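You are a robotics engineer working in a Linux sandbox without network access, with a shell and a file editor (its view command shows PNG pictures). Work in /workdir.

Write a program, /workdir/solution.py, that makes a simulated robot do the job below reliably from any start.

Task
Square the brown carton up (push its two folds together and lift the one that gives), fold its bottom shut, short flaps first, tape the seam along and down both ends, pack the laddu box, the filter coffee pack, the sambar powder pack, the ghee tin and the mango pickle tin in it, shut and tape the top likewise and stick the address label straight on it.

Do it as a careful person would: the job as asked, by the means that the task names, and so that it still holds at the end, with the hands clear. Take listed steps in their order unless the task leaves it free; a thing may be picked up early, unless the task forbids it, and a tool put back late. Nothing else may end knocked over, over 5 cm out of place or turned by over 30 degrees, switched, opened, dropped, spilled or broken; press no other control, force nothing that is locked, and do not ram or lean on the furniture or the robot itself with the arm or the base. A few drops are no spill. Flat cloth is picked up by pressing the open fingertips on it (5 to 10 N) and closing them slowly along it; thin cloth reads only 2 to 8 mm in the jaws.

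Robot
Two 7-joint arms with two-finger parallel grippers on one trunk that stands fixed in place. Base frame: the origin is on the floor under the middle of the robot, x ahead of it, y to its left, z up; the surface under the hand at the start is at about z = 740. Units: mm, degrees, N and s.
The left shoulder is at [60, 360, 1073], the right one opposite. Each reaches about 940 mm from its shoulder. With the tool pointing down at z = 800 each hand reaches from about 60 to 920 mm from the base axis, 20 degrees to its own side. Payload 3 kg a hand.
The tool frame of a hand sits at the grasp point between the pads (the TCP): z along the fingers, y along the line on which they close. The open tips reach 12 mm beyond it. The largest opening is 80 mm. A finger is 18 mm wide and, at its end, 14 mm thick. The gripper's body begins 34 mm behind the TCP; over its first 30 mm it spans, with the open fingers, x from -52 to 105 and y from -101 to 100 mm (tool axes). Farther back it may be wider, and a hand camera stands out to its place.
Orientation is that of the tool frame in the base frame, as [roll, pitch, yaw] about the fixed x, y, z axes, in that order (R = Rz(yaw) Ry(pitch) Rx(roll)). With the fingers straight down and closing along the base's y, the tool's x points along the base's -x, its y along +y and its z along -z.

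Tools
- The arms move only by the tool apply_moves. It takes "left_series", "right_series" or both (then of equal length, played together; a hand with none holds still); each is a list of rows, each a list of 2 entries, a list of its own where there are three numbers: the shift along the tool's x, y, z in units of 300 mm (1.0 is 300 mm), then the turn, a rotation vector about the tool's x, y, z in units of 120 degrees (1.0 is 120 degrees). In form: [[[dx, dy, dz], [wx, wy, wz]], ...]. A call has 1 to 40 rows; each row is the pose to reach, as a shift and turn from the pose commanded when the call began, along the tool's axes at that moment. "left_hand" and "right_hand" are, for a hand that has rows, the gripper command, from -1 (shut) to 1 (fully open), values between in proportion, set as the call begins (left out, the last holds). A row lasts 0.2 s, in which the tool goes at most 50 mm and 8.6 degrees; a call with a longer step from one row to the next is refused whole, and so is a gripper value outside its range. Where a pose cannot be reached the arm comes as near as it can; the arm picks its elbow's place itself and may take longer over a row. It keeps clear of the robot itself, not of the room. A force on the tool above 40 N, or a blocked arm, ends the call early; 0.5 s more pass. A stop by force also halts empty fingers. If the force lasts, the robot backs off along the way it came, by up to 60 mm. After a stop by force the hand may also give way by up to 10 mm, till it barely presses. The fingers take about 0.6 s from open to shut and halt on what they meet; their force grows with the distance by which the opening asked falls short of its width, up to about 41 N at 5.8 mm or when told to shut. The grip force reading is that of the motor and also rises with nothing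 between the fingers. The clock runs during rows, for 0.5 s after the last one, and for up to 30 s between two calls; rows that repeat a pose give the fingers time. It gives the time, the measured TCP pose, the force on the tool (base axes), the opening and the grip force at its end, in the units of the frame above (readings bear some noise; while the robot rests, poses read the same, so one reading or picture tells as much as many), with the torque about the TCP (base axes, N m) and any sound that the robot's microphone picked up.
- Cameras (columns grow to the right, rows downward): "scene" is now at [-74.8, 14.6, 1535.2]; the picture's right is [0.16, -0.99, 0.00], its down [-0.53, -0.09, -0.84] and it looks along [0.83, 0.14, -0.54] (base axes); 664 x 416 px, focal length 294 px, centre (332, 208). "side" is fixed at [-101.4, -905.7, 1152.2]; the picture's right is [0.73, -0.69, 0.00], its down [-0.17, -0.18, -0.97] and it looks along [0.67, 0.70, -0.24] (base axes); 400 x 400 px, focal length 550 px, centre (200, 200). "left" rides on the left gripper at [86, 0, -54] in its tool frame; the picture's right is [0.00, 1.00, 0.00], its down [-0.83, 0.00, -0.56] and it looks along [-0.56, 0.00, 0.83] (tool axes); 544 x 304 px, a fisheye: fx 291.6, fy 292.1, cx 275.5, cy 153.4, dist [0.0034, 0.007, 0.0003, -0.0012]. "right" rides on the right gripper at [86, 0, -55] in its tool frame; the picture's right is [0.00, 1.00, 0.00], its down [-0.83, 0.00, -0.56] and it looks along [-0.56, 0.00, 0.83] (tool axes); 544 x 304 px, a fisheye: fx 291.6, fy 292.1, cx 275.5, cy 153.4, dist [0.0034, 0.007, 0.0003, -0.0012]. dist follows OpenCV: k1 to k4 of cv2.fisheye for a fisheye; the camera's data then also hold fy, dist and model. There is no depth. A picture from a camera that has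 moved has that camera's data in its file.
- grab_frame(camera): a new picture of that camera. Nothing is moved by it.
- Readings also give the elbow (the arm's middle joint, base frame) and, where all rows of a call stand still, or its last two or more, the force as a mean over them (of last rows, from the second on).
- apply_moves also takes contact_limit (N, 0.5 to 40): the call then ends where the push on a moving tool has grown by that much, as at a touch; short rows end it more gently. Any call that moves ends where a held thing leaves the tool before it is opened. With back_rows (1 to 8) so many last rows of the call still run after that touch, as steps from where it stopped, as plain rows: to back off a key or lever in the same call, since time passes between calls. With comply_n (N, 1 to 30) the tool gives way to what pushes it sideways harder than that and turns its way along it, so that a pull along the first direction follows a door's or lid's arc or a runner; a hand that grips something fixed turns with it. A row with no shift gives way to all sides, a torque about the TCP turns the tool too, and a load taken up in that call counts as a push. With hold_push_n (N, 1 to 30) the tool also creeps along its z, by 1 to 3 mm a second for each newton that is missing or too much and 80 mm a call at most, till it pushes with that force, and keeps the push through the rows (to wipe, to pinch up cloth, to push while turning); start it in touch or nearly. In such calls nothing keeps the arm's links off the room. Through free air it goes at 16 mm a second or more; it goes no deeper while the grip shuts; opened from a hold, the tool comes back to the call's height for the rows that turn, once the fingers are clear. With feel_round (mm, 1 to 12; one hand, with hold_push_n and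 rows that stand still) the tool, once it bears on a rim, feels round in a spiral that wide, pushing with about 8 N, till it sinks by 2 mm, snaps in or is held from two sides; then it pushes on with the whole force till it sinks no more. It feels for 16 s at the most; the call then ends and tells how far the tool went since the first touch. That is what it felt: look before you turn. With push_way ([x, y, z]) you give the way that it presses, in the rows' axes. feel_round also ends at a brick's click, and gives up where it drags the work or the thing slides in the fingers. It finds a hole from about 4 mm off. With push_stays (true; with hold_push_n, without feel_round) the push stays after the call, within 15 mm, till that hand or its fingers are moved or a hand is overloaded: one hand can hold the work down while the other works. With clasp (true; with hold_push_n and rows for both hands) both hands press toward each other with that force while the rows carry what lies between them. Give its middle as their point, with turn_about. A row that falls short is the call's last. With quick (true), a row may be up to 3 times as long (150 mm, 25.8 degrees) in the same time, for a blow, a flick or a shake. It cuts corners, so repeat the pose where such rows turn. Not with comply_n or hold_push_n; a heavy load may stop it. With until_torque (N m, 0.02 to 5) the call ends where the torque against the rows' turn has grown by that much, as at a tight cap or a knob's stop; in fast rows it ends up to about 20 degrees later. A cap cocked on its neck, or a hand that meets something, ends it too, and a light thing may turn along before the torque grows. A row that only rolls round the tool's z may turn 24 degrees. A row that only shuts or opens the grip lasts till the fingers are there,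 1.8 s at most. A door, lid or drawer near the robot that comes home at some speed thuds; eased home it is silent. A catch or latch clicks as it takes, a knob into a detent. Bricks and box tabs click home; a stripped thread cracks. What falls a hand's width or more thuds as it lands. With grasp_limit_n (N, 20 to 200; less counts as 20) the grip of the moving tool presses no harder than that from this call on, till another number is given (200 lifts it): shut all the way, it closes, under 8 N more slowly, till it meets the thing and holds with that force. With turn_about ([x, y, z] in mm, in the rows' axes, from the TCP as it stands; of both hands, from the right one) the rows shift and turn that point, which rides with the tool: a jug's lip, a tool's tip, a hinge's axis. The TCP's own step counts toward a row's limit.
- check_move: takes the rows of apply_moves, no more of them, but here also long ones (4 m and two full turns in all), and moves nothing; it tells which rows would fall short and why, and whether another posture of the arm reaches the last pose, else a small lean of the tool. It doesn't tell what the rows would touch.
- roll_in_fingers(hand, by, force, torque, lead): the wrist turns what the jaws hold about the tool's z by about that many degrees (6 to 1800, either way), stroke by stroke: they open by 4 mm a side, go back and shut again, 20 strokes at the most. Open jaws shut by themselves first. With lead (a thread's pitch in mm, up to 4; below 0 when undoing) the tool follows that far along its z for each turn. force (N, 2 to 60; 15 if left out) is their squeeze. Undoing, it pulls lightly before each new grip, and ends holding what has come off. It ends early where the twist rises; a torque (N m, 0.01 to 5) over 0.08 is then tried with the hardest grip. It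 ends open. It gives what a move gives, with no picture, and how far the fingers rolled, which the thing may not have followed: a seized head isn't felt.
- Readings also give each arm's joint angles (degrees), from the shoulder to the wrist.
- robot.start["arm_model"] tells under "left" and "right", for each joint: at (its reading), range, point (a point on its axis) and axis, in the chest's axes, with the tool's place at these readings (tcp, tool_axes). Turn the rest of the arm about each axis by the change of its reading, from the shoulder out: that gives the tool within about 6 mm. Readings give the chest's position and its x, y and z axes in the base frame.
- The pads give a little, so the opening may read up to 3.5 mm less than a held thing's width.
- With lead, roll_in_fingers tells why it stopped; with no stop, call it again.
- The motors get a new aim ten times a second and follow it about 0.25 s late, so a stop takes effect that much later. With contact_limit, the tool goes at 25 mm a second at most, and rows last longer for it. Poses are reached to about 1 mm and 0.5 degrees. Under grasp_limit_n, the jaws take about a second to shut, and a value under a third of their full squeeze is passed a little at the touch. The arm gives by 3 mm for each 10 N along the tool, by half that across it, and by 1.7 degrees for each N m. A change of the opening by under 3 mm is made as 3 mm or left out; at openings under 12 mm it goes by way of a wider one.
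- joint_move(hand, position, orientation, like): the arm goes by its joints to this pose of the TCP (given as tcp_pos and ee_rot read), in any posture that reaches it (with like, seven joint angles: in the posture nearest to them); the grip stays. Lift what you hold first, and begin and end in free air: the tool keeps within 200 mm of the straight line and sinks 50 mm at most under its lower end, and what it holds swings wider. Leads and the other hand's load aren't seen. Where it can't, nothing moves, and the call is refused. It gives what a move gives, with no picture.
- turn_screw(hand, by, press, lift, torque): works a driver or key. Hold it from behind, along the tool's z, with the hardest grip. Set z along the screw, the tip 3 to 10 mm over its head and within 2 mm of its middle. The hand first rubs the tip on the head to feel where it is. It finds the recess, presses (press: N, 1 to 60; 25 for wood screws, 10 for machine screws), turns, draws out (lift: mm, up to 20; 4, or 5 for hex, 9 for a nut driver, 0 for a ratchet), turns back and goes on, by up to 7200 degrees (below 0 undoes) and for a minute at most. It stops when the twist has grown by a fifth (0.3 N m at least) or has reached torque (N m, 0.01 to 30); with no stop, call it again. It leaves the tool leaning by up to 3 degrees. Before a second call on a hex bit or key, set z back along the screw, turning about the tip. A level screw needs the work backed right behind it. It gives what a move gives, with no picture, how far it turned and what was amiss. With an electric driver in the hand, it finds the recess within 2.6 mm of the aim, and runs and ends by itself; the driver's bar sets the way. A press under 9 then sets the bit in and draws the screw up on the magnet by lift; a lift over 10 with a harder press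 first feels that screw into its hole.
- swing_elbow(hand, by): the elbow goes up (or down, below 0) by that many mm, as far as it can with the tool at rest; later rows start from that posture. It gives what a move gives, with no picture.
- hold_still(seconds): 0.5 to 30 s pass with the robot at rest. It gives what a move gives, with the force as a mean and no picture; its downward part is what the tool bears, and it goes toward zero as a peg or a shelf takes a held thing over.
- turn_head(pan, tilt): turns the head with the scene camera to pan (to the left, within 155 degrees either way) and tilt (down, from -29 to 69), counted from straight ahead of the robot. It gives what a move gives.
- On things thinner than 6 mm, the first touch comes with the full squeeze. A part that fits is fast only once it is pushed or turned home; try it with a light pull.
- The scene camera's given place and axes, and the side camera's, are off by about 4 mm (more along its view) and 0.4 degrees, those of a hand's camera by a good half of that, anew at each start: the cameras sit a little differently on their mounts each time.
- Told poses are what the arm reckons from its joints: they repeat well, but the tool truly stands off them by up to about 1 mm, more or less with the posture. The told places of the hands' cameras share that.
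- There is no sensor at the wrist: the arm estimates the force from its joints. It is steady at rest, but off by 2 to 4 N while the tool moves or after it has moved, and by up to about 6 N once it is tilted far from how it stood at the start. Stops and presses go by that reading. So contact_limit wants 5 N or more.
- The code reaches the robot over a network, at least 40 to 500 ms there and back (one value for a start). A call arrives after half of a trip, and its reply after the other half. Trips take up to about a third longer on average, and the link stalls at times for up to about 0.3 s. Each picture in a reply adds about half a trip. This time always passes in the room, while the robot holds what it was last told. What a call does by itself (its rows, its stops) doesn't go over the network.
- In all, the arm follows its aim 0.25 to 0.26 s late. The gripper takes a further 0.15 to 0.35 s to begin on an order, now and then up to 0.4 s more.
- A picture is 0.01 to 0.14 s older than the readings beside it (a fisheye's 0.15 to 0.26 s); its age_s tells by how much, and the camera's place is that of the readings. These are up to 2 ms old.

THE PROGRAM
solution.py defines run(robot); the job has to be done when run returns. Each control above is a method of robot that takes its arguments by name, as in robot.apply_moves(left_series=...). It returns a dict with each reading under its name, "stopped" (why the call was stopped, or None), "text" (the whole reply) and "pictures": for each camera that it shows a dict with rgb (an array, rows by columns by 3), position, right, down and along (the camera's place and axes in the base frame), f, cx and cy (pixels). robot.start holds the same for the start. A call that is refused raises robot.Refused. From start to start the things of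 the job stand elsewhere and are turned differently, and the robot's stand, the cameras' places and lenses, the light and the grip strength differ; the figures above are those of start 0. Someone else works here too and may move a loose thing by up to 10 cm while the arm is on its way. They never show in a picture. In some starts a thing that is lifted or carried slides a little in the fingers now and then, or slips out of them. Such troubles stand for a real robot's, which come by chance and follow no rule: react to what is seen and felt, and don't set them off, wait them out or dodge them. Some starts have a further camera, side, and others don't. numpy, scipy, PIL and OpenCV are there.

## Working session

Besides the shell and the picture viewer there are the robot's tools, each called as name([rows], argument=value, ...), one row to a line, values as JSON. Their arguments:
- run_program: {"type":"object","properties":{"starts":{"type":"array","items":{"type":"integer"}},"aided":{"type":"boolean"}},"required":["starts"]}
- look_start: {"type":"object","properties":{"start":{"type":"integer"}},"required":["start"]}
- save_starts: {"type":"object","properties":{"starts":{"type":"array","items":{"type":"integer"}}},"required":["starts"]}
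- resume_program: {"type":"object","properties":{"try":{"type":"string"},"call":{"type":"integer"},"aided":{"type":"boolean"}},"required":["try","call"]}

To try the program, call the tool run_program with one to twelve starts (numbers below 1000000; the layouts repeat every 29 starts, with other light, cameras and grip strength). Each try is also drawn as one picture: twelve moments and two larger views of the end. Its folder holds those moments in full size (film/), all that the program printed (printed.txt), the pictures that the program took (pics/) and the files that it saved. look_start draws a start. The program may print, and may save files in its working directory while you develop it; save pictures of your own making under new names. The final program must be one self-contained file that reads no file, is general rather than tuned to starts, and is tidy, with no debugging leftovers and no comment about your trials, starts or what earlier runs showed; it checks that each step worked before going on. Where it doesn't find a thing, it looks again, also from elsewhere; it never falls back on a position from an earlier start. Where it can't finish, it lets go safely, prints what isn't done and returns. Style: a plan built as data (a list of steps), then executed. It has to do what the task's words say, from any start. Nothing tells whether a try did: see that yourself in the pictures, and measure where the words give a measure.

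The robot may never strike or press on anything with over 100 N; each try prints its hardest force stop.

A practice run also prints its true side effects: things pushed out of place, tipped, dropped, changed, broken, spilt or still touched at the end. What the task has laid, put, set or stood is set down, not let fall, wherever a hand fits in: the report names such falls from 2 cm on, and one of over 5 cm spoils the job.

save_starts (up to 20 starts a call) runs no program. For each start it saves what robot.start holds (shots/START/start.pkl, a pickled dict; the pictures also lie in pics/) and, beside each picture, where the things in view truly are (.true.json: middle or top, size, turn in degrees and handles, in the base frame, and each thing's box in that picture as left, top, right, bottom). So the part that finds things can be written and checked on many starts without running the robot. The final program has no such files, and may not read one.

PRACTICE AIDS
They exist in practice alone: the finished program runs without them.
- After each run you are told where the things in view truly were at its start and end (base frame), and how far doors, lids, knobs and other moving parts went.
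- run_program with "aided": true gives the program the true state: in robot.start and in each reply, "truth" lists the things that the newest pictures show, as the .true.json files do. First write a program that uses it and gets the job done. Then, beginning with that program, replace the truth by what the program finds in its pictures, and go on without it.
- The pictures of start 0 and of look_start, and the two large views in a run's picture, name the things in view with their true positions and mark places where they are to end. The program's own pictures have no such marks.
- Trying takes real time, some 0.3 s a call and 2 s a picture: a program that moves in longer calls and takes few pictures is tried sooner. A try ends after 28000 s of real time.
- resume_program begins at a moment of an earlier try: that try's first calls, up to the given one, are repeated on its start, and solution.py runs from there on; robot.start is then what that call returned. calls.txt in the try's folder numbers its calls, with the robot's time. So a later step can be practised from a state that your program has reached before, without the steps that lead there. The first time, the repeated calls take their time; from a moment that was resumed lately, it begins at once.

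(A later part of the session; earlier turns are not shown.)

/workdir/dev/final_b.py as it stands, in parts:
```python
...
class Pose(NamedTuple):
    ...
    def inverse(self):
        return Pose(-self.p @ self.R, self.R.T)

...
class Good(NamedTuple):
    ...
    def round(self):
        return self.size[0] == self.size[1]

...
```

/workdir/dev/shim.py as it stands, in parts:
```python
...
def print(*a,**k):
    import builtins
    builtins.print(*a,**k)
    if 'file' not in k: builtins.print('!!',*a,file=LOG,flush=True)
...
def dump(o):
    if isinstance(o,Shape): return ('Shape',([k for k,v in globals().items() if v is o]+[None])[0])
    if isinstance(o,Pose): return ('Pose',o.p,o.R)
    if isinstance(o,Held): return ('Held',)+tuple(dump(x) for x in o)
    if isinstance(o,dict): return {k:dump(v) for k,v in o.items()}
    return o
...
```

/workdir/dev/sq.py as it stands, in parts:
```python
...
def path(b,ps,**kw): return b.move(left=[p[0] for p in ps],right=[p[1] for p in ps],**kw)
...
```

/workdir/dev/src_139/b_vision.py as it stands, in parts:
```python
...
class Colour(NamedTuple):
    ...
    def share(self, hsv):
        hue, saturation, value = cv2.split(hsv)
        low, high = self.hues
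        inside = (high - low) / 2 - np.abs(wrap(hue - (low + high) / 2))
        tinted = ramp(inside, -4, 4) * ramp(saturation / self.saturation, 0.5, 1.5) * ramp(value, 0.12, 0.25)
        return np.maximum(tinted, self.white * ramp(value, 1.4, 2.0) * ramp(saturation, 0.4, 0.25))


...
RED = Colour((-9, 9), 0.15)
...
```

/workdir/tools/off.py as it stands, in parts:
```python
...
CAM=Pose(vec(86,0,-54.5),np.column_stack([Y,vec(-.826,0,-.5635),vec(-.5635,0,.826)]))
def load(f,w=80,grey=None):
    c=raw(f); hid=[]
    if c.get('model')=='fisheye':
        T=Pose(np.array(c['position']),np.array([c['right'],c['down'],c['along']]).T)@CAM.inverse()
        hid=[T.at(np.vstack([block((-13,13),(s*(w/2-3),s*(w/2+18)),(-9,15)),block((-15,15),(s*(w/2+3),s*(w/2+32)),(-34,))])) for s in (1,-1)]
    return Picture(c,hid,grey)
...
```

View /workdir/v/a.png

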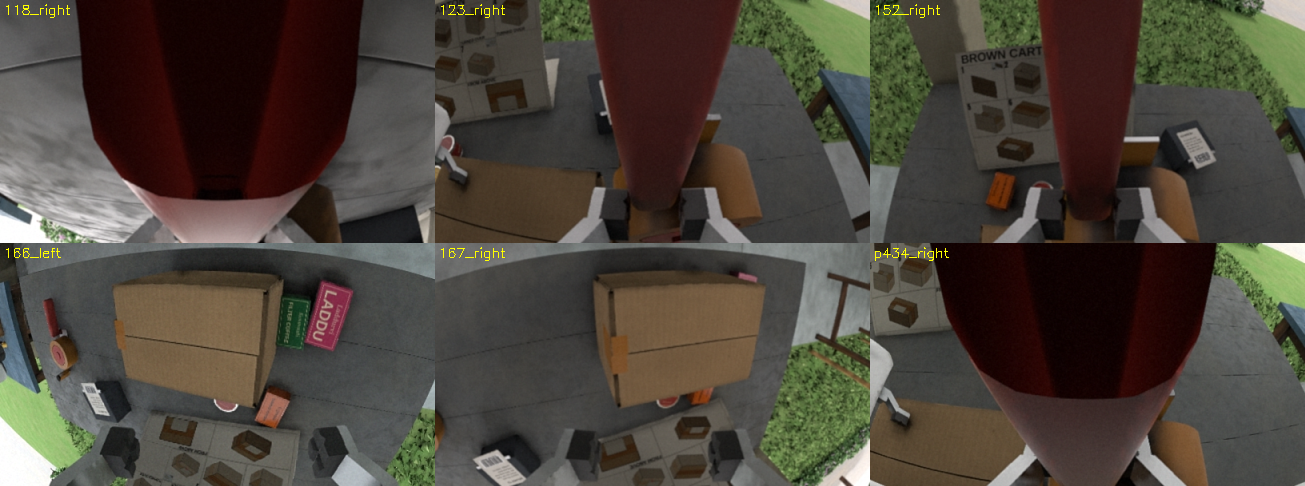

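```bash
cd /workdir; cat > /tmp/a.py <<'E'
exec(open('/workdir/tools/off.py').read())
from multiprocessing import Pool
def one(R):
    out=[]
    fs=sorted(glob.glob(R+'/pics/*_right.png'))
    for f in fs:
        c=json.load(open(f[:-4]+'.json')); al=np.array(c['along']); pos=np.array(c['position'])
        T=Pose(pos,np.array([c['right'],c['down'],c['along']]).T)@CAM.inverse()
        if T.R[0,2]>0.85 and abs(T.R[1,1])>.9 and T.p[1]<-230 and T.p[2]>930: kind='B'
        elif T.R[0,2]>0.75 and abs(T.R[1,1])>.8 and T.p[2]>1000: kind='C'
        elif T.p[2]<780 and T.R[2,2]<-.9 and T.p[1]<-300: kind='A'
        else: continue
        pic=load(f[:-4]); out.append(f"{kind}{RED.share(cv2.cvtColor(pic.rgb[:20],cv2.COLOR_RGB2HSV)).mean()*100:.0f}")
    return R.split('/')[-1],out
Rs=[R for n in (123,131,132,137,139) for R in sorted(glob.glob(f'/workdir/runs/{n}_*'))]
with Pool(6) as p:
    for r,o in p.map(one,Rs): print(r,' '.join(o))
E
python3 /tmp/a.py; grep -n "^RED" src/*.py; grep -n "class Colour" -A22 src/b_vision.py
```

```text
123_start116 A58 B25 C42 A62 A52 A59
123_start119 A55 B44 C46 A51 A54 A57 A51 A55
123_start121 A49 B39 C35 A50 A47 A48 A44 A49 A52 A49 A52 A52 A45 A57 A54
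123_start122 A47 B24 C42 A47 A56 A47 A54 A44 A52 A47
123_start129 A57 B44 C47 A58 A59 A59 A50 A59
123_start130 A65 B46 C37 A64 A61 A65 A64 A65
131_start203 A27 B32 C14 A29 B28 C41
131_start205 A48 B28 C39 A47 B35 C39
131_start206 A45 B26 C41 A44 B29 C33
131_start207 A44 B34 C39 A47 B45 C42
131_start208 A26 A20 B18 C29 A29 A55 B25 C26 A28 B19 C21
131_start209 A46 B28 C39 A41 B38 C33
131_start210 A48 B26 C30 A54 B23 C29
131_start213 A38 B24 C30 A43 B24 C37
131_start215 A12 A47 B33 C35 A7 B34 C34 A8
131_start216 A32 B25 C32 A47 B28 C40
132_start1161 A62 B37 C39 A63 B44 C38
132_start1197 A43 B46 C37 A44 B50 C37
132_start1227 A50 B49 C43 A53 B53 C48
132_start1258 A55 B33 C40 A56 B31 C41
132_start1290 A64 B0 C0 A57 B34 C32 A63 B28 C33
132_start1320 A30 B35 C38 A29 B34 C37
132_start1356 A51 B39 C40 A50 B40 C43
132_start1376 A7 B15 C25 A10 A6 B18 C21
132_start1396 A44 B48 C49 A43 B35 C52
132_start1421 A27 A40 A45 C28
137_start203 A24 B34 C13 A28 B31 C8
137_start207 A45 B34 C34 A47 B38 C38 A48 B49 C33 A45 B42 C39
137_start216 A36 B26 C33 A33 B26 C32
139_start2030 A10 B23 C37 A7 B20 C30
139_start2031 A65 A65 B26 C21 A65 B29 C43 A66 B28 C44
139_start2032 A60 B51 C48 A61 B0 C0 A62 B48 C50
139_start2033 A62 B33 C47 A62 B32 C43
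139_start2034 A58 B47 C45 A58 B50 C48
139_start2035 A50 B42 C42 A49 B46 C45
139_start2036 A51 B51 C46 A49 A50 A47 A49 B48 C41
139_start2037 A50 B31 C48 A47 A57 B24 C46
139_start2038 A42 B46 C43 A41 B34 C45
139_start2039 A46 B23 C40 A47 B27 C40
139_start2040 A47 B32 C44 A48 B28 C40
139_start2041 A56 B33 C22
src/b_vision.py:24:RED = Colour((-9, 9), 0.15)
9:class Colour(NamedTuple):
10-    """A range of hues with a least saturation; with white, very bright grey counts too."""
11-    hues: tuple
12-    saturation: float
13-    white: float = 0.0
14-
15-    def share(self, hsv):
16-        hue, saturation, value = cv2.split(hsv)
17-        low, high = self.hues
18-        inside = (high - low) / 2 - np.abs(wrap(hue - (low + high) / 2))
19-        tinted = ramp(inside, -4, 4) * ramp(saturation / self.saturation, 0.5, 1.5) * ramp(value, 0.12, 0.25)
20-        return np.maximum(tinted, self.white * ramp(value, 1.4, 2.0) * ramp(saturation, 0.4, 0.25))
21-
22-
23-CARD = Colour((25, 38), 0.2)
24-RED = Colour((-9, 9), 0.15)
25-ROLL = Colour((-9, 36), 0.2)
26-PAPER = Colour((0, -20), 1.0, white=1.0)
27-
28-
29-class Picture:
30-    """A camera's picture, scaled so that the table is grey with a brightness of 1."""
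31-
```

```bash
cd /workdir; cat > /tmp/a.py <<'E'
exec(open('/workdir/tools/off.py').read())
from multiprocessing import Pool
def one(R):
    out=[]
    for f in sorted(glob.glob(R+'/pics/*_right.png')):
        c=json.load(open(f[:-4]+'.json')); pos=np.array(c['position'])
        T=Pose(pos,np.array([c['right'],c['down'],c['along']]).T)@CAM.inverse()
        if T.R[0,2]>0.85 and abs(T.R[1,1])>.9 and T.p[1]<-230 and T.p[2]>930: kind='B'
        elif T.R[0,2]>0.75 and abs(T.R[1,1])>.8 and T.p[2]>1000: kind='C'
        elif T.p[2]<780 and T.R[2,2]<-.9 and T.p[1]<-300: kind='A'
        else: continue
        out.append((kind,f))
    return out
Rs=[R for n in (123,131,132,137,139) for R in sorted(glob.glob(f'/workdir/runs/{n}_*'))]
with Pool(6) as p: L=sum(p.map(one,Rs),[])
json.dump(L,open('/workdir/dev/gunpics.json','w'))
ims=[]
for k,f in L:
    if k!='B': continue
    im=cv2.resize(cv2.imread(f),(150,84),interpolation=cv2.INTER_AREA); cv2.putText(im,f.split('start')[1].split('/')[0],(2,80),0,.4,(0,255,255),1); ims.append(im)
ims+=[ims[0]*0]*(-len(ims)%9)
cv2.imwrite('/workdir/v/a.png',np.vstack([np.hstack(ims[i:i+9]) for i in range(0,len(ims),9)]))
E
python3 /tmp/a.py; sed -n 29,62p src/b_vision.py
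```

```text
class Picture:
    """A camera's picture, scaled so that the table is grey with a brightness of 1."""

    def __init__(self, data, hidden=(), grey=None):
        self.eye = np.array(data["position"], float)
        self.axes = np.array([data["right"], data["down"], data["along"]], float)
        self.focal = vec(data["f"], data.get("fy", data["f"]))
        self.middle = vec(data["cx"], data["cy"])
        self.dist = data["dist"] if data.get("model") == "fisheye" else None
        rgb = np.asarray(data["rgb"], np.float32)
        self.clear = np.ones(rgb.shape[:2], np.uint8)
        for solid in hidden:
            if ((solid - self.eye) @ self.axes[2]).min() > 0:
                cv2.fillConvexPoly(self.clear, cv2.convexHull(self.project(solid).astype(np.int32)), 0)
        self.grey = self.table_colour(rgb) if grey is None else grey
        self.rgb = rgb / self.grey

    def project(self, points):
        local = (points - self.eye) @ self.axes.T
        radius = np.hypot(local[..., 0], local[..., 1]) + 1e-9
        angle = np.arctan2(radius, local[..., 2])
        if self.dist is None:
            stretch = np.tan(np.minimum(angle, 1.5))
        else:
            stretch = angle * np.polyval([*self.dist[::-1], 1], angle ** 2)
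        return self.middle + self.focal * local[..., :2] * (stretch / radius)[..., None]

    def sample(self, points, image=None):
        """The colours at a grid of points, and which of the points are in view."""
        pixels = self.project(points).astype(np.float32)
        colours = cv2.remap(self.rgb if image is None else image, pixels, None, cv2.INTER_LINEAR)
        return colours, cv2.remap(self.clear.astype(np.float32), pixels, None, cv2.INTER_LINEAR) > 0.99

    def table_colour(self, rgb):
```

View /workdir/v/a.png

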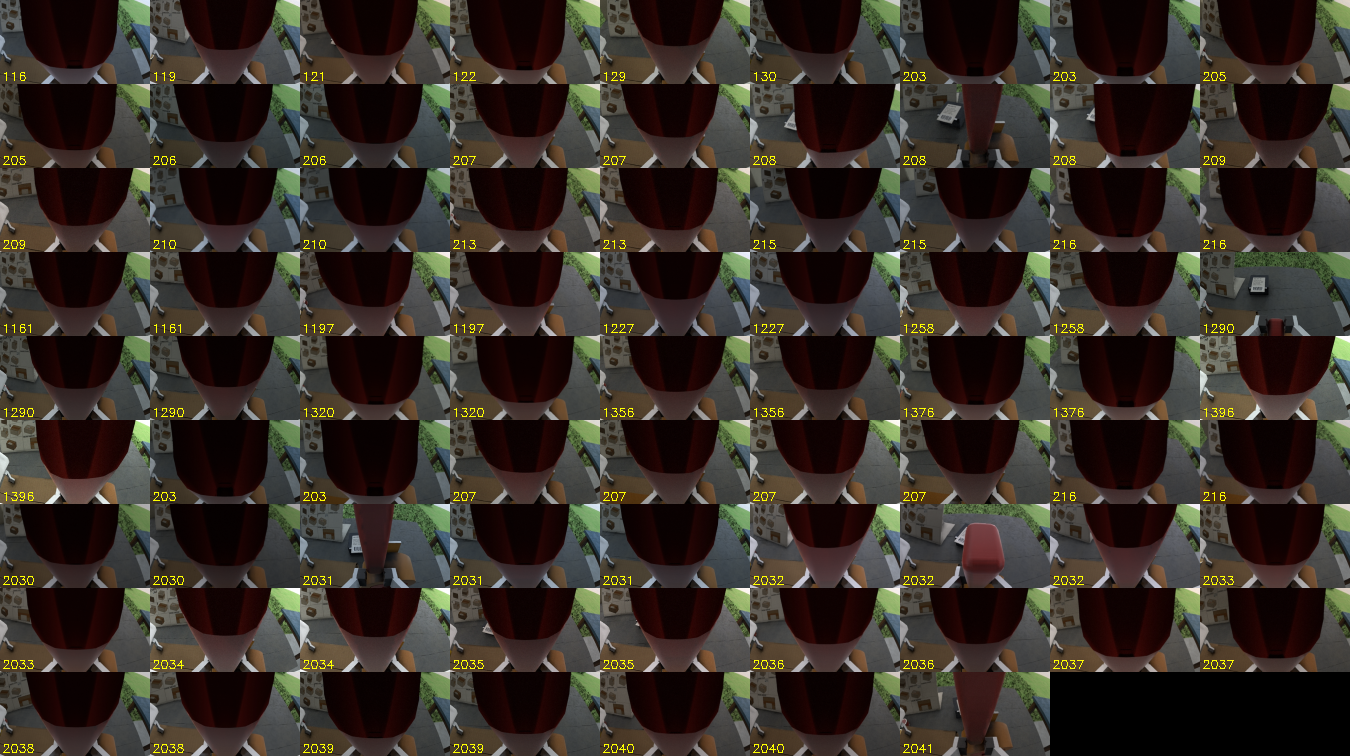

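```bash
cd /workdir; cat > /tmp/a.py <<'E'
exec(open('/workdir/tools/off.py').read())
L=json.load(open('/workdir/dev/gunpics.json')); G={}
res={}
for k,f in L:
    R=os.path.dirname(f)
    if R not in G: G[R]=load(sorted(glob.glob(R+'/*_right.png'))[1][:-4]).grey
    rgb=cv2.imread(f)[:,:,::-1].astype(np.float32)/G[R]
    top=rgb[:20].mean(0)
    red,green,blue=top.T
    m1=np.mean(red>1.3*np.maximum(green,blue)); m2=np.mean((red>1.3*np.maximum(green,blue))|(green<0.15))
    res.setdefault(k,[]).append((round(m2*100),round(m1*100),f.split('start')[1].split('/')[0]))
for k in 'ABC':
    v=sorted(res[k]); print(k,len(v),v[:9],'...',v[-3:],'least plain',sorted((b,a,c) for a,b,c in v)[:9])
E
python3 /tmp/a.py; sed -n 62,72p src/b_vision.py
cat > /tmp/b.py <<'E'
import glob,re,collections
# depth at which the tape took, right and left wall, from shim logs
for R in sorted(glob.glob('/workdir/runs/131_*')+glob.glob('/workdir/runs/137_*')):
    L=[l for l in open(R+'/log.txt') if re.match(r'#\d+ .*R\[',l) and 'red[' in l or 'heard' in l]
    print(R[-8:],' '.join(re.sub(r'.*heard: ','',l.strip())[:8] for l in L if 'heard' in l and ('rip' in l or 'snap' in l))[:230])
E
python3 /tmp/b.py
```

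```text
A 129 [(62, 62, '2032'), (62, 62, '2032'), (63, 63, '1227'), (63, 63, '129'), (63, 63, '129'), (63, 63, '129'), (63, 63, '129'), (63, 63, '129'), (63, 63, '129')] ... [(68, 68, '208'), (68, 68, '208'), (68, 68, '208')] least plain [(62, 62, '2032'), (62, 62, '2032'), (63, 63, '1227'), (63, 63, '129'), (63, 63, '129'), (63, 63, '129'), (63, 63, '129'), (63, 63, '129'), (63, 63, '129')]
B 79 [(0, 0, '1290'), (0, 0, '2032'), (27, 27, '2031'), (29, 29, '208'), (34, 34, '2041'), (62, 62, '129'), (62, 62, '2032'), (63, 63, '1227'), (63, 63, '2032')] ... [(67, 67, '2030'), (67, 67, '208'), (69, 69, '208')] least plain [(0, 0, '1290'), (0, 0, '2032'), (27, 27, '2031'), (29, 29, '208'), (34, 34, '2041'), (62, 62, '129'), (62, 62, '2032'), (63, 63, '1227'), (63, 63, '2032')]
C 80 [(0, 0, '1290'), (0, 0, '2032'), (22, 22, '2031'), (24, 24, '2041'), (28, 28, '1421'), (28, 28, '208'), (62, 62, '2032'), (62, 62, '2032'), (63, 63, '1227')] ... [(66, 66, '213'), (67, 67, '208'), (68, 68, '208')] least plain [(0, 0, '1290'), (0, 0, '2032'), (22, 22, '2031'), (24, 24, '2041'), (28, 28, '1421'), (28, 28, '208'), (62, 62, '2032'), (62, 62, '2032'), (63, 63, '1227')]
    def table_colour(self, rgb):
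        colours, seen = self.sample(block(range(580, 1000, 6), range(-600, 300, 6), [TABLE])[None], rgb)
        logs = np.log(colours[seen] + 1)
        tints = logs - logs.mean(1, keepdims=True)
        alike = np.ones(len(logs), bool)
        for width in (0.2, 0.1, 0.06):
            alike = np.linalg.norm(tints - np.median(tints[alike], 0), axis=1) < width
        return np.exp(np.median(tints[alike], 0) + np.median(logs[alike])).astype(np.float32)


class Overhead:
start203 rip rip rrrip rrrrrrip rrip rip rip rip snap rip rip rrrip rrrrrrip rrip rip rip rip snap
start205 rip rip rrip rrrrrrip rrip rip rip rip snap rip rip rrrip rrrrrrip rrip rip rip rip snap
start206 rip rip rrip rrrrrrip rrip rip rip rip snap rip rip rrip rrrrrrip rrip rip rip rip snap
start207 rip rip rrrip rrrrrrip rrip rip rip rip snap rip rip rrip rrrrrrip rrip rip rip rip snap
start208 rip rip rrip rrrrrrip rrip rip rip rip snap rip rip rrip rrrrrrip rrip rip rip rip snap
start209 rip rip rrrip rrrrrrip rrip rip rip rip snap rip rip rrip rip rrrrrrip rip rip rip rip snap
start210 rip rip rip rrrrrrip rrip rip rip rip snap rip rip rip rrrrrrip rrip rip rip rsnap, r snap
start213 rip rip rrrip rrrrrrip rrip rip rip rip snap rip rip rrip rrrrrrip rrip rip rip rip snap
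start215 rip rip rrrip rrrrrrip rrip rip rip rip snap rip rip rrip rrrrrrip rrip rip rip rip snap
start216 rip rip rrrip rrrrrrip rrip rip rip rip snap rip rip rrip rrrrrrip rrip rip rip rip snap
start203 rip rip rrrip rrrrrrip rrip snap rip rip rrrip rrrrrrip rrip rip rip rip snap
start207 rip rip rrrip rrrrrrip rrip snap rip rip rrrip rrrrrrip rrip rip rip rip snap rip rip rrip rrrrrrip rrip snap rip rip rrrip rrrrrrip rrip rip rip rip snap
start216 rip rip rrrip rrrrrrip rrip snap rip rip rrrip rrrrrrip rrip rip rip rip snap
```

```bash
cd /workdir && md5sum solution.py dev/final_b.py && wc -l src/*.py && cat src/h_tape.py
```

```text
b962784cd53ab89ced5f472aba658167  solution.py
b962784cd53ab89ced5f472aba658167  dev/final_b.py
  116 src/a_geometry.py
  192 src/b_vision.py
  101 src/c_things.py
  183 src/d_body.py
   97 src/e_looking.py
  152 src/f_carton.py
  203 src/g_flaps.py
  296 src/h_tape.py
  232 src/i_goods.py
   90 src/j_label.py
   90 src/z_plan.py
 1752 total

# ---------------------------------------------------------------------- tape

GUN_LEAN = rot(Y, -18.5)  # the handle then rests against the hand, so that the gun cannot sag
GUN_GRIP = Pose(vec(0, 0, 29), DOWN @ GUN_LEAN)
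OFF_THE_ROLL = GUN_GRIP.inverse() @ GUN_GRIP.moved(-12, 0, 5)
AGAINST_THE_ROLL = GUN_GRIP.inverse() @ GUN_GRIP.moved(x=9)
ROLLER = vec(-173, -33, 0)
TAIL = 45
CUTTING = [(y, -TAIL, pitch) for y, pitch in ((140, 40), (150, 55), (165, 70), (180, 85), (230, 85))]
BRACING = rot(Y, 3) @ rot(X, -7) @ rot(Z, -55) @ DOWN
ROLL_TOPS = {TAPE_GUN: (71, 26, 52), FLIPPED_GUN: (69, -26, 56)}
BUTT, HANGING = -97, 282  # where the gun's butt is gripped, and how far its nose then hangs down


def rolling(y, height, pitch):
    """The right hand's pose for the gun's roller at y along the seam, the gun pitch degrees below level."""
    turn = axes(X, vec(0, cos(pitch), sin(pitch)))
    return Pose(vec(0, y, height) - turn @ ROLLER, turn @ GUN_LEAN)


def roll(body, rim, *steps, **options):
    body.move(right=[rim @ rolling(*step) for step in steps], **options)


def upending(job):
    """Poses that stand the gun on its nose, low over the bare table to the right of the label's feeder."""
    place = spot(720, min(-470, job.places["address label"].p[1] - 220))
    heading = reach_of("right", place)[1]
    return [Pose(place.p + Z * (20 + 29 * cos(pitch) + 185 * sin(pitch)),
                 rot(Z, heading + 2 * pitch) @ rot(Y, pitch) @ GUN_GRIP.R) for pitch in range(0, 76, 15)]


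def sight_gun(job, shape):
    def views(gun):
        return {"right": viewing(gun.at(vec(10, 10, 30)), 380 if shape is GUN_ON_EDGE else 290, wrap(gun.yaw, 180))}

    return sight(job, "tape gun", shape, views).frame


def grips_gun_at_roll(body):
    """Whether the handle reaches back under the hand's camera, as it does when gripped next to the roll."""
    return RED.share(cv2.cvtColor(body.picture("right").rgb[:20], cv2.COLOR_RGB2HSV)).mean() > 0.2


def take_gun(job):
    """Slide the open jaws along the handle until they push the roll, so that the grip is always the same."""
    body = job.body
    grip = sight_gun(job, TAPE_GUN) @ GUN_GRIP
    behind = grip @ OFF_THE_ROLL
    body.move(right=[behind.moved(z=115), behind.moved(z=30)], jaws=50)
    if body.move(right=behind, mm=10, contact_limit=10):
        raise Trouble("the hand has landed on the tape gun")
    snug = grip @ AGAINST_THE_ROLL
    body.move(right=[grip.moved(z=5), grip, snug], mm=3)
    body.grip("right", 0, hold=5, grasp_limit_n=200)
    if not 18 < body.width("right") < 26 or not grips_gun_at_roll(body):
        raise Trouble("the tape gun is not gripped next to its roll")
    job.holding["right"] = Held("tape gun", body.width("right"), job.dropped.pop("tape gun", grip))
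    body.move(right=snug.moved(z=25), mm=20)


def lay_gun_down(job, place, turn):
    """The gun hangs by its butt: stand its nose on the table, tip it back hub up and slide it to its place."""
    body = job.body
    arc = [place @ Pose(rot(Y, pitch) @ vec(-HANGING, 0, 29), rot(Y, -20 - pitch / 5) @ turn)
           for pitch in range(90, 29, -10)]
    end = place @ Pose(vec(BUTT, 0, 33), rot(Y, -10) @ turn)
    body.move(right=[arc[0].level(body.aim["right"].p[2]), arc[0].moved(z=20)], mm=20, deg=6)
    body.move(right=arc + [end.moved(z=20)], mm=10)
    body.move(right=end, mm=5, contact_limit=8)
    body.grip("right", 62)
    body.move(right=[end.moved(*-60 * end.R[:, 2]), place @ Pose(vec(BUTT, 0, 280), turn)])
    job.places["tape gun"] = place


def hang_gun_back(job, place, hub_behind=False):
    """Lift the gun by its butt, carry it round the carton's front, turn it as it hangs and lay it in its place."""
    body, start = job.body, job.body.aim["right"]
    height = TABLE + HANGING + 50

    def within(reach, frame):
        distance, bearing = reach_of("right", frame)
        return frame.level(height).p - max(0, distance - reach) * rot(Z, bearing) @ X

    heading = min(150, wrap((start @ spot(0, 0, 90, 0)).yaw - 170) + 80)
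    upright = rot(Z, heading) @ DOWN
    way = [Pose(within(720, start), start.R).level(max(height, start.p[2]))]
    if job.places["carton"].local(start.p)[1] > -150:
        way += [Pose(vec(490, *way[0].p[1:]), upright), Pose(vec(490, -430, height), upright)]
    roomy = within(660, spot(place.p[0], min(place.p[1], job.places["carton"].p[1] - 370)))
    body.move(right=way + [Pose(roomy, upright)], mm=15, deg=6)
    if hub_behind:  # the wrist does not quite make the half turn
        place = spot(*place.p[:2], min(place.yaw, -15))
    turn = rot(Z, 180 * hub_behind) @ DOWN
    yaws = np.linspace(heading - 180 * hub_behind, place.yaw, 4)
    body.move(right=[Pose(roomy, rot(Z, yaw) @ rot(Y, 20) @ turn) for yaw in yaws])
    lay_gun_down(job, place, turn)


def return_gun(job, clearance=UPTURNED_RIM + FLAP + 30):
    """Carry the gun back over the carton and lay it in its place."""
    body, grip = job.body, job.holding["right"].origin

    def crossing(y):
        pose = job.places["carton"] @ rolling(y, clearance, 85)
        return Pose(pose.p, rot(Z, np.interp(y, (-200, 100), (-35, 0))) @ pose.R)

    way = [pose for pose in upending(job)[::-1] if pose.R[2, 0] < body.aim["right"].R[2, 0] - 0.1]
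    if job.places["carton"].R[:, 0] @ body.aim["right"].R[:, 2] > 0.9:
        body.move(right=crossing(min(230, job.places["carton"].local(body.aim["right"].p)[1])))
        way = [crossing(-200)] + upending(job)[::-1]
    if not grips_gun_at_roll(body):
        job.dropped["tape gun"] = job.holding.pop("right").origin
        hang_gun_back(job, grip @ GUN_GRIP.inverse())
        return
    body.move(right=way + [grip.moved(z=20)])
    body.move(right=grip.moved(z=-3), mm=4, contact_limit=8)
    body.grip("right", 50)
    del job.holding["right"]
    job.places["tape gun"] = grip @ GUN_GRIP.inverse()
    body.move(right=[grip.moved(z=5), grip @ OFF_THE_ROLL, (grip @ OFF_THE_ROLL).moved(z=250)])


def swing_handle_out(job, gun):
    """Hook the gun's handle with shut fingers and swing it away from the carton."""
    body, floor = job.body, job.places["carton"]
    side = int(np.sign(floor.local(gun.p)[1]))
    inward = -side * np.sign((gun.R[:, 1] @ floor.R[:, 1]))
    start, end = (floor.local(gun.at(vec(x, y * inward, 33))) for x, y in ((-75, 33), (-55, -60)))
    start[1] = side * max(side * start[1], HALF_LENGTH + 35)
    turn = rot(X, -side * 10) @ rot(Z, -side * 90) @ DOWN
    hand, other = HANDS[::side]
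    hooked, drawn = floor @ Pose(start, turn), floor @ Pose(end, turn)
    body.move(**{other: HOME[other].moved(y=-200 * side)})
    body.move(**{hand: [hooked.level(1020), hooked.moved(z=40)]}, jaws=0)
    body.move(**{hand: hooked}, mm=10, contact_limit=8)
    body.move(**{hand: drawn.level(body.aim[hand].p[2])}, mm=10)
    body.move(**{hand: drawn.level(1020)})
    body.move(**{hand: HOME[hand]}, jaws=80)


def topple_gun(body, gun):
    """Push the gun over from its edge, away from the robot; the fingers rise, so that it tips rather than slides."""
    push = spot(*gun.at(71 * X)[:2], wrap(gun.yaw - 115, 180) + 25)
    start, end = (push @ Pose(vec(x, 0, z), rot(Y, -30) @ DOWN) for x, z in ((-62, 80), (25, 132)))
    body.move(right=[drawn_in("right", start.level(1040)), start.moved(z=70)], jaws=0)
    if body.move(right=start, mm=10, contact_limit=10):
        raise Trouble("the hand does not get beside the tape gun")
    body.move(right=end, mm=6)
    body.move(right=[end.moved(z=50), aloft("right", end)])


def draw_gun(job, gun, way):
    """Slide the gun by its roll, bearing as far to the right as its nose needs to pass the carton."""
    nose = gun.at(block((195,), (-45, 45), (0,)))
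    for bearing in range(0, 61, 15):
        shift = rot(Z, bearing) @ way
        passing = np.vstack([nose + share * shift for share in (0.5, 0.75, 1)])
        if not (np.abs(job.places["carton"].local(passing)) < (95, 130, 1)).all(1).any():
            break
    drag_by_top(job.body, "right", gun.at(ROLL_TOPS[job.shapes["tape gun"]]), shift)


def grip_butt(job, place):
    """Grip the gun's butt lightly, so that the gun can swing in the fingers, or else make it easier to get at."""
    body, shape = job.body, job.shapes["tape gun"]
    body.move(left=ASIDE)
    gun = sight_gun(job, shape)
    if shape is GUN_ON_EDGE:
        topple_gun(body, gun)
        return False
    upright = Pose(gun.at(vec(BUTT, 0, 29)), rot(Z, wrap(gun.yaw, 180)) @ DOWN)
    butt = min((Pose(upright.p, rot(gun.R[:, 1], -lean) @ upright.R) for lean in (0, 10, 20)),
               key=lambda pose: overreach("right", pose))
    excess = max(overreach("right", butt) and overreach("right", upright), place.p[1] - 250 - butt.p[1])
    if excess > 0:
        inward = spot(620, min(place.p[1] + 60, -420)).p - butt.level(TABLE).p
        draw_gun(job, gun, min(130, excess + 40) * unit(inward))
        return False
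    if (np.abs(job.places["carton"].local(butt.at(HAND_OUTLINE))) < (85, 120, 220)).all(1).any():
        swing_handle_out(job, gun)
        return False
    body.move(right=[drawn_in("right", butt.level(1040)), butt.moved(z=45)], jaws=62)
    if body.move(right=butt, mm=10, contact_limit=10):
        raise Trouble("the hand does not get to the tape gun's butt")
    body.grip("right", 0, hold=6, grasp_limit_n=20)
    if not 18 < body.width("right") < 28:
        raise Trouble("the tape gun's butt is not in the jaws")
    return True


def fetch_gun(job, carton):
    """Get the gun that has slipped to lie hub up near its place."""
    place = job.dropped["tape gun"] @ GUN_GRIP.inverse()
    for _ in range(7):
        search_table(job, {"tape gun": [TAPE_GUN, FLIPPED_GUN, GUN_ON_EDGE]})
        gun, shape = job.places["tape gun"], job.shapes["tape gun"]
        x, y, _ = place.local(gun.p)
        if (shape is TAPE_GUN and abs(x) < 90 and -130 < y < 30 and place.gap(gun)[1] < 45
                and not overreach("right", gun @ GUN_GRIP @ AGAINST_THE_ROLL)):
            return
        sight_carton(job, carton)
        if grip_butt(job, place):
            nose_to_robot = abs(wrap(job.places["tape gun"].yaw)) > 90
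            hang_gun_back(job, place, hub_behind=nose_to_robot != (shape is FLIPPED_GUN))
    raise Trouble("the tape gun does not come to lie at its place")


def roll_on_wall(body, rim, side, start, pitch):
    """Set the roller on an end wall and roll a first stretch, pressing harder until tape is heard to run."""
    end = start + 20 * np.sign(-25 - start)
    for depth in range(116, 103, -4):
        roll(body, rim, (side * depth, start, pitch), mm=3)
        roll(body, rim, (side * depth, end, pitch), mm=3)
        if body.heard("rip"):
            return side * depth
        roll(body, rim, (side * 135, end, pitch), (side * 135, start, pitch), mm=10)
    raise Trouble("the tape does not take on the end wall")


def shows_tape(pictures, points):
    """Whether a strip that differs from the card on both its sides covers these points, given as rows across it."""
    contrasts = []
    for picture in pictures:
        colours, seen = picture.sample(points, cv2.blur(picture.rgb, (3, 3)))
        logs = np.log(colours + 0.01)
        card = (logs[:, 0] + logs[:, 3]) / 2
        contrasts.append(np.linalg.norm(logs[:, 1:3] - card[:, None], axis=2).min(1) * seen.all(1))
    note('tape', (np.max(contrasts, 0) * 100).astype(int))
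    return np.sum(np.max(contrasts, 0) < 0.07) <= 1


def bare_stretches(job, shape, height):
    """Look at the seam from above and at each end wall from its side."""
    body = job.body
    found = sight_carton(job, shape)
    rim = found.frame.moved(z=height)
    across = vec(-45, -9, 9, 45)[:, None] * X
    body.move(**{hand: viewing(rim.at(vec(0, 114 * side, -50)), 200, rim.yaw - 90 * side, 56)
                 for hand, side in zip(HANDS, (1, -1))}, jaws=80)
    stretches = {"seam": (found.pictures, block((0,), range(-104, 105, 8), (2,))),
                 **{hand + " end": ([body.picture(hand)], block((0,), (114 * side,), range(-10, -35, -4)))
                    for hand, side in zip(HANDS, (1, -1))}}
    body.move(**HOME)
    return [name for name, (pictures, line) in stretches.items()
            if not shows_tape(pictures, rim.at(line[:, None] + across))]


def lay_tape(job, shape, height):
    """While the left hand holds the carton: roll tape up the right end, along the seam and down the left end."""
    body = job.body
    rim = sight_carton(job, shape, ["right"]).frame.moved(z=height)
    take_gun(job)

    body.move(right=upending(job))
    roll(body, rim, (-165, -TAIL, 85), (-140, -TAIL, 85), mm=15, deg=6)
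    if not grips_gun_at_roll(body):
        raise Trouble("the tape gun has slid in the fingers")
    wall = roll_on_wall(body, rim, -1, -TAIL, 85)
    over_the_edge = [(wall + y, z, 85) for y, z in ((0, 2), (-2, 13), (5, 20), (16, 19), (19, 11))]
    roll(body, rim, *over_the_edge, (-60, 9, 85), mm=5)
    body.move(left=rim @ holding_down(0, 50, 20), mm=5)
    body.move(left=[rim @ holding_down(0, 90, 60), rim @ holding_down(0, 300, 100), ASIDE], mm=25)
    roll(body, rim, (-20, 9, 70), (20, 9, 55), (60, 9, 45), (105, 9, 45), mm=6, deg=3)
    roll(body, rim, (112, 12, 45), (134, 12, 35), (134, -8, 16), mm=5, deg=3)

    brace = Pose(rim.at(vec(0, 64, 6)), BRACING)
    around = [Pose(vec(560, 400, 1230), BRACING), Pose(vec(600, 30, 1200), BRACING), brace.moved(z=90)]
    try:
        body.move(left=around + [brace.moved(z=28)], right=body.aim["right"], jaws=0)
        body.move(left=brace, right=body.aim["right"], mm=4)
        wall = roll_on_wall(body, rim, 1, -8, 16)
        roll(body, rim, (wall, -TAIL, 16), (135, -TAIL, 16), mm=4)
    finally:
        body.move(left=around[::-1])
        roll(body, rim, *CUTTING, mm=10)


def tape_seam(job, shape, height, place):
    """Tape the seam unless that is done, see that the gun is back at its place, and check the tape."""
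    if "tape gun" in job.dropped:
        fetch_gun(job, shape)
    if height not in job.taped:
        if job.body.aim["left"].p[2] > TABLE + height + 60:
            hold_flaps_again(job, shape, height, place)
        lay_tape(job, shape, height)
        job.taped.add(height)
        return_gun(job, height + 45)
    if "tape gun" in job.dropped:
        take_gun(job)
        return_gun(job)
    job.body.go_home()
    if bare := bare_stretches(job, shape, height):
        job.taped.remove(height)
        raise Trouble("there is no tape on the " + " or the ".join(bare))
```

```bash
cd /workdir && cat src/z_plan.py && cat src/d_body.py
```

```text
# ---------------------------------------------------------------------- plan


class Step(NamedTuple):
    name: str
    action: object
    arguments: tuple = ()
    tries: int = 2


PLAN = [
    Step("find the things", survey),
    Step("clear the work area", clear_work_area, tries=6),
    Step("square the carton up", square_up, tries=3),
    Step("stand the carton bottom up", stand_bottom_up),
    Step("fold the bottom shut", fold_shut, (UPTURNED_OPEN, UPTURNED_SHUT, fold_upright_short_flaps)),
    Step("tape the bottom", tape_seam, (UPTURNED_SHUT, UPTURNED_RIM, BOTTOM_SPOT), 6),
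    Step("turn the carton upright", turn_upright),
    Step("spread the top flaps", spread_flaps),
    *[Step(f"pack the {good.name}", pack, (good,), 6) for good in GOODS],
    Step("draw the carton to the left", ready_top),
    Step("fold the top shut", fold_shut, (UPRIGHT_SPREAD, UPRIGHT_SHUT, fold_spread_short_flaps)),
    Step("tape the top", tape_seam, (UPRIGHT_SHUT, UPRIGHT_RIM, TOP_SPOT), 6),
    Step("stick the label on", stick_label, tries=3),
    Step("press the label down", press_label),
]


def let_go(job):
    """Back both hands out, put back what they still hold, and bring them to rest."""
    body = job.body
    for hand, held in list(job.holding.items()):
        body.grip(hand, 0, hold=5)
        if abs(body.width(hand) - held.width) > 6:
            job.dropped[held.name] = job.holding.pop(hand).origin
    for hand in HANDS:
        pose = body.pose(hand)
        with suppress(Trouble):
            if hand not in job.holding:
                body.grip(hand, min(80, body.width(hand) + 14))
                if pose.R[2, 2] > -0.7 and pose.p[2] < 1050:
                    body.move(**{hand: pose.moved(*-40 * pose.R[:, 2])}, mm=15)
        with suppress(Trouble):
            rise = 90 if hand in job.holding else max(0, 1050 - body.aim[hand].p[2])
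            body.move(**{hand: drawn_in(hand, body.aim[hand].moved(z=rise))}, mm=15)
    if job.holding and "left" not in job.holding:
        body.move(left=Pose(ASIDE.p, body.aim["left"].R))
    for hand, held in list(job.holding.items()):
        if held.name == "tape gun":
            return_gun(job)
        else:
            set_down(job, hand, held.origin)
    if body.aim["left"].gap(body.aim["right"])[0] < 250:
        with suppress(Trouble):
            body.move(left=body.aim["left"].moved(y=80), right=body.aim["right"].moved(y=-80))
    body.go_home()


def carry_out(job, step):
    """Try a step until it works, letting go after each failure and searching for what is lost."""
    troubles = Trouble, job.body.robot.Refused
    sought = {}
    for _ in range(step.tries):
        try:
            if sought:
                search_table(job, sought)
            step.action(job, *step.arguments)
            return True
        except troubles as trouble:
            print(f"Trouble in '{step.name}': {trouble}")
            sought = getattr(trouble, "sought", {})
        for _ in range(3):
            try:
                let_go(job)
                break
            except troubles as trouble:
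                print(f"Trouble in letting go: {trouble}")
        else:
            break
    return False


def run(robot):
    job = Job(robot)
    for index, step in enumerate(PLAN):
        if not carry_out(job, step):
            print("Not done: " + "; ".join(left.name for left in PLAN[index:]))
            return
    print("The carton is packed, taped and labelled.")

# --------------------------------------------------------------------- robot

HOME = {"left": Pose(vec(600, 130, 1150), DOWN), "right": Pose(vec(600, -340, 1150), DOWN)}
ASIDE = Pose(vec(600, 480, 1150), DOWN)
HOME_JOINTS = {"left": [20, 4, 3, 101, 0, 74, 23], "right": [2, -4, 0, 111, 0, 72, 2]}
SHOULDER = {"left": vec(60, 360, 1073), "right": vec(60, -360, 1073)}
CAMERA_PLACE = vec(86, 0, -54.5)
HAND_SOLIDS = [block((-33, 33), (-106, 106), (-30, -110)), block((-56, 104), (-22, 22), (-30, -90)),
               drum(0, 0, 52, (-100, -200))]
HAND_OUTLINE = np.vstack([block((-33, 33), np.linspace(-106, 106, 9), (-34,)),
                          block((-56, 70, 104), (-22, 22), (-34,))])


class Body:
    """The robot, moved along poses that are given in the base frame."""

    def __init__(self, robot):
        self.robot = robot
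        self.reply = robot.start
        self.aim = {hand: self.pose(hand) for hand in HANDS}
        self.grey = {}

    def pose(self, hand):
        turn = Rotation.from_euler("xyz", self.reply[hand + "_ee_rot"], degrees=True)
        return Pose(vec(*self.reply[hand + "_tcp_pos"]), turn.as_matrix())

    def width(self, hand):
        return self.reply[hand + "_grip_width"]

    def heard(self, sound):
        return any(line.startswith("heard") and sound in line for line in self.reply["text"].splitlines())

    def move(self, left=None, right=None, jaws=None, mm=40, deg=8, hold=0, **options):
        """Take each hand through its pose or list of poses, by at most mm and deg a row.

        jaws is the opening of the hands that move, or one for each by name.
        Tells whether a contact_limit was met; any other stop is trouble.
        """
        ways = {hand: [self.aim[hand]] + (way if isinstance(way, list) else [way])
                for hand, way in zip(HANDS, (left, right)) if way is not None}
        legs = max(len(way) for way in ways.values())
        ways = {hand: way + way[-1:] * (legs - len(way)) for hand, way in ways.items()}
        rows = []
        for leg in range(1, legs):
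            gaps = np.array([way[leg - 1].gap(way[leg]) for way in ways.values()])
            count = max(1, int(np.ceil((gaps / (mm, deg)).max() - 1e-6)))
            rows += [{hand: way[leg - 1].towards(way[leg], (i + 1) / count) for hand, way in ways.items()}
                     for i in range(count)]
        rows += rows[-1:] * hold
        if jaws is not None:
            openings = jaws if isinstance(jaws, dict) else dict.fromkeys(ways, jaws)
            options.update({hand + "_hand": float(opening) / 40 - 1 for hand, opening in openings.items()})
        for first in range(0, len(rows), 40):
            if self.play(rows[first:first + 40], options):
                return True
        return False

    def play(self, rows, options):
        series = {}
        for hand in rows[0]:
            origin = self.aim[hand]
            series[hand + "_series"] = [[(origin.local(row[hand].p) / 300).tolist(),
                                         (turn_between(origin.R, row[hand].R) / 120).tolist()] for row in rows]
        self.reply = self.robot.apply_moves(**series, **options)
        self.aim.update(rows[-1])
        stopped = self.reply["stopped"]
        short = [hand for hand in rows[0] if max(np.divide(self.aim[hand].gap(self.pose(hand)), (25, 12))) > 1]
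        if stopped or short:
            self.aim = {hand: self.pose(hand) for hand in HANDS}
        if stopped and "contact_limit" not in options:
            raise Trouble(f"the arm stopped: {stopped}")
        if short and not stopped:
            raise Trouble(f"the {short[0]} hand fell short of its pose")
        return bool(stopped)

    def move_both(self, frame, pairs, **options):
        """Take both hands through pairs of poses that are given in a frame."""
        return self.move(*([frame @ pair[i] for pair in pairs] for i in (0, 1)), **options)

    def grip(self, hand, opening, hold=3, **options):
        self.move(**{hand: self.aim[hand]}, jaws=opening, hold=hold, **options)

    def drag(self, hand, pose, *shifts):
        """Lower the fingertips on a thing at about this pose, press, slide it by level shifts and rise."""
        self.move(**{hand: pose.moved(z=-4)}, mm=5, contact_limit=6)
        pose = self.aim[hand]
        with suppress(Trouble):
            self.move(**{hand: [pose] * 3 + [pose.moved(*shift) for shift in shifts]}, mm=8,
                      hold_push_n=10, push_way=(-pose.R[2]).tolist())
        self.aim[hand] = self.pose(hand)
        self.move(**{hand: [self.aim[hand].moved(z=40), aloft(hand, self.aim[hand])]}, mm=25)
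        self.take_stock(hand)

    def take_stock(self, hand):
        """With the hand in free air: a stop or a hard push may have shifted the pose that the robot counts from."""
        if max(np.divide(self.aim[hand].gap(self.pose(hand)), (3, 1.2))) > 1:
            self.aim[hand] = self.pose(hand)

    def go_home(self, *hands):
        """Bring raised hands to their rest and their usual posture, first the one that reaches farther across."""
        for hand in sorted(hands or HANDS, key=lambda hand: (self.aim[hand].p - HOME[hand].p)[1] / SHOULDER[hand][1]):
            euler = Rotation.from_matrix(HOME[hand].R).as_euler("xyz", degrees=True)
            self.reply = self.robot.joint_move(hand=hand, position=HOME[hand].p.tolist(),
                                               orientation=euler.tolist(), like=HOME_JOINTS[hand])
            self.aim[hand] = HOME[hand]
            if self.reply["stopped"]:
                self.aim[hand] = self.pose(hand)
                raise Trouble(f"the arm stopped: {self.reply['stopped']}")

    def picture(self, camera, hidden=()):
        """A new picture in which both hands and these solids are masked out."""
        data = self.robot.grab_frame(camera=camera)["pictures"][camera]
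        hidden = list(hidden)
        for hand in HANDS:
            half = self.width(hand) / 2
            finger = np.vstack([block((-13, 13), (half - 3, half + 18), (-9, 15)),
                                block((-15, 15), (half + 3, half + 32), (-34,))])
            solids = [finger, finger * (1, -1, 1)] + HAND_SOLIDS * (hand != camera)
            hidden += [self.pose(hand).at(solid) for solid in solids]
        picture = Picture(data, hidden, self.grey.get(camera))
        self.grey[camera] = picture.grey
        return picture


def reach_of(hand, frame):
    """How far a place is from a hand's shoulder, and in which direction."""
    x, y, _ = frame.p - SHOULDER[hand]
    return np.hypot(x, y), np.degrees(np.arctan2(y, x))


def overreach(hand, pose):
    """How far a pose lies beyond the arm's easy reach; the wrist is 207 mm behind the TCP and 88 mm off its axis."""
    x, y, z = pose.local(SHOULDER[hand])
    return max(0, np.hypot(np.hypot(x, y) - 88, z + 207) - 702)


def drawn_in(hand, pose):
    """The pose, moved level toward the shoulder as far as the arm needs."""
    inward = rot(Z, reach_of(hand, pose)[1]) @ -X
    for _ in range(4):
        pose = pose.moved(*overreach(hand, pose) * inward)
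    return pose


def leaning_out(hand, pose):
    """The pose with the fingers pointed away from the shoulder as far as the arm needs."""
    hinge = rot(Z, reach_of(hand, pose)[1]) @ -Y
    leaning = [Pose(pose.p, rot(hinge, lean) @ pose.R) for lean in range(0, 51, 5)]
    return min(leaning, key=lambda pose: overreach(hand, pose))


def aloft(hand, pose):
    return drawn_in(hand, pose.level(970))


def viewing(target, distance, heading=0, slant=24, bank=0):
    """The pose from which a hand's camera sees the target, slant degrees off the vertical."""
    turn = rot(Z, heading) @ rot(X, bank) @ rot(Y, 30 - slant)
    eye = target + turn @ vec(-sin(30), 0, cos(30)) * distance
    return Pose(eye - turn @ DOWN @ CAMERA_PLACE, turn @ DOWN)


def touching(turn, finger, point, normal):
    """The pose in which the fingertip, at finger along the tool's y, touches a plane at a point."""
    depth = np.abs(turn.T @ normal) @ (9, 7, 7)
    return Pose(point + normal * depth - turn @ vec(0, finger, 5), turn)


def turn_camera_far(body, hand):
    """Roll the hand the way that its wrist allows."""
    if body.aim[hand].R[0, 0] < 0:
        side = 1 if hand == "left" else -1
        body.move(**{hand: Pose(HOME[hand].p + vec(30, 40 * side, -100), rot(Z, -90 * side) @ DOWN)})


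def drag_by_top(body, hand, top, shift):
    """Slide a thing over the table by a point on its top."""
    outward = rot(Z, reach_of(hand, Pose(top, DOWN))[1])
    pressing = touching(leaning_out(hand, Pose(top, outward @ CAMERA_FAR)).R, 0, top, Z)
    turn_camera_far(body, hand)
    body.move(**{hand: [aloft(hand, pressing), drawn_in(hand, pressing.moved(z=40))]}, jaws=20)
    body.drag(hand, pressing, shift)
```

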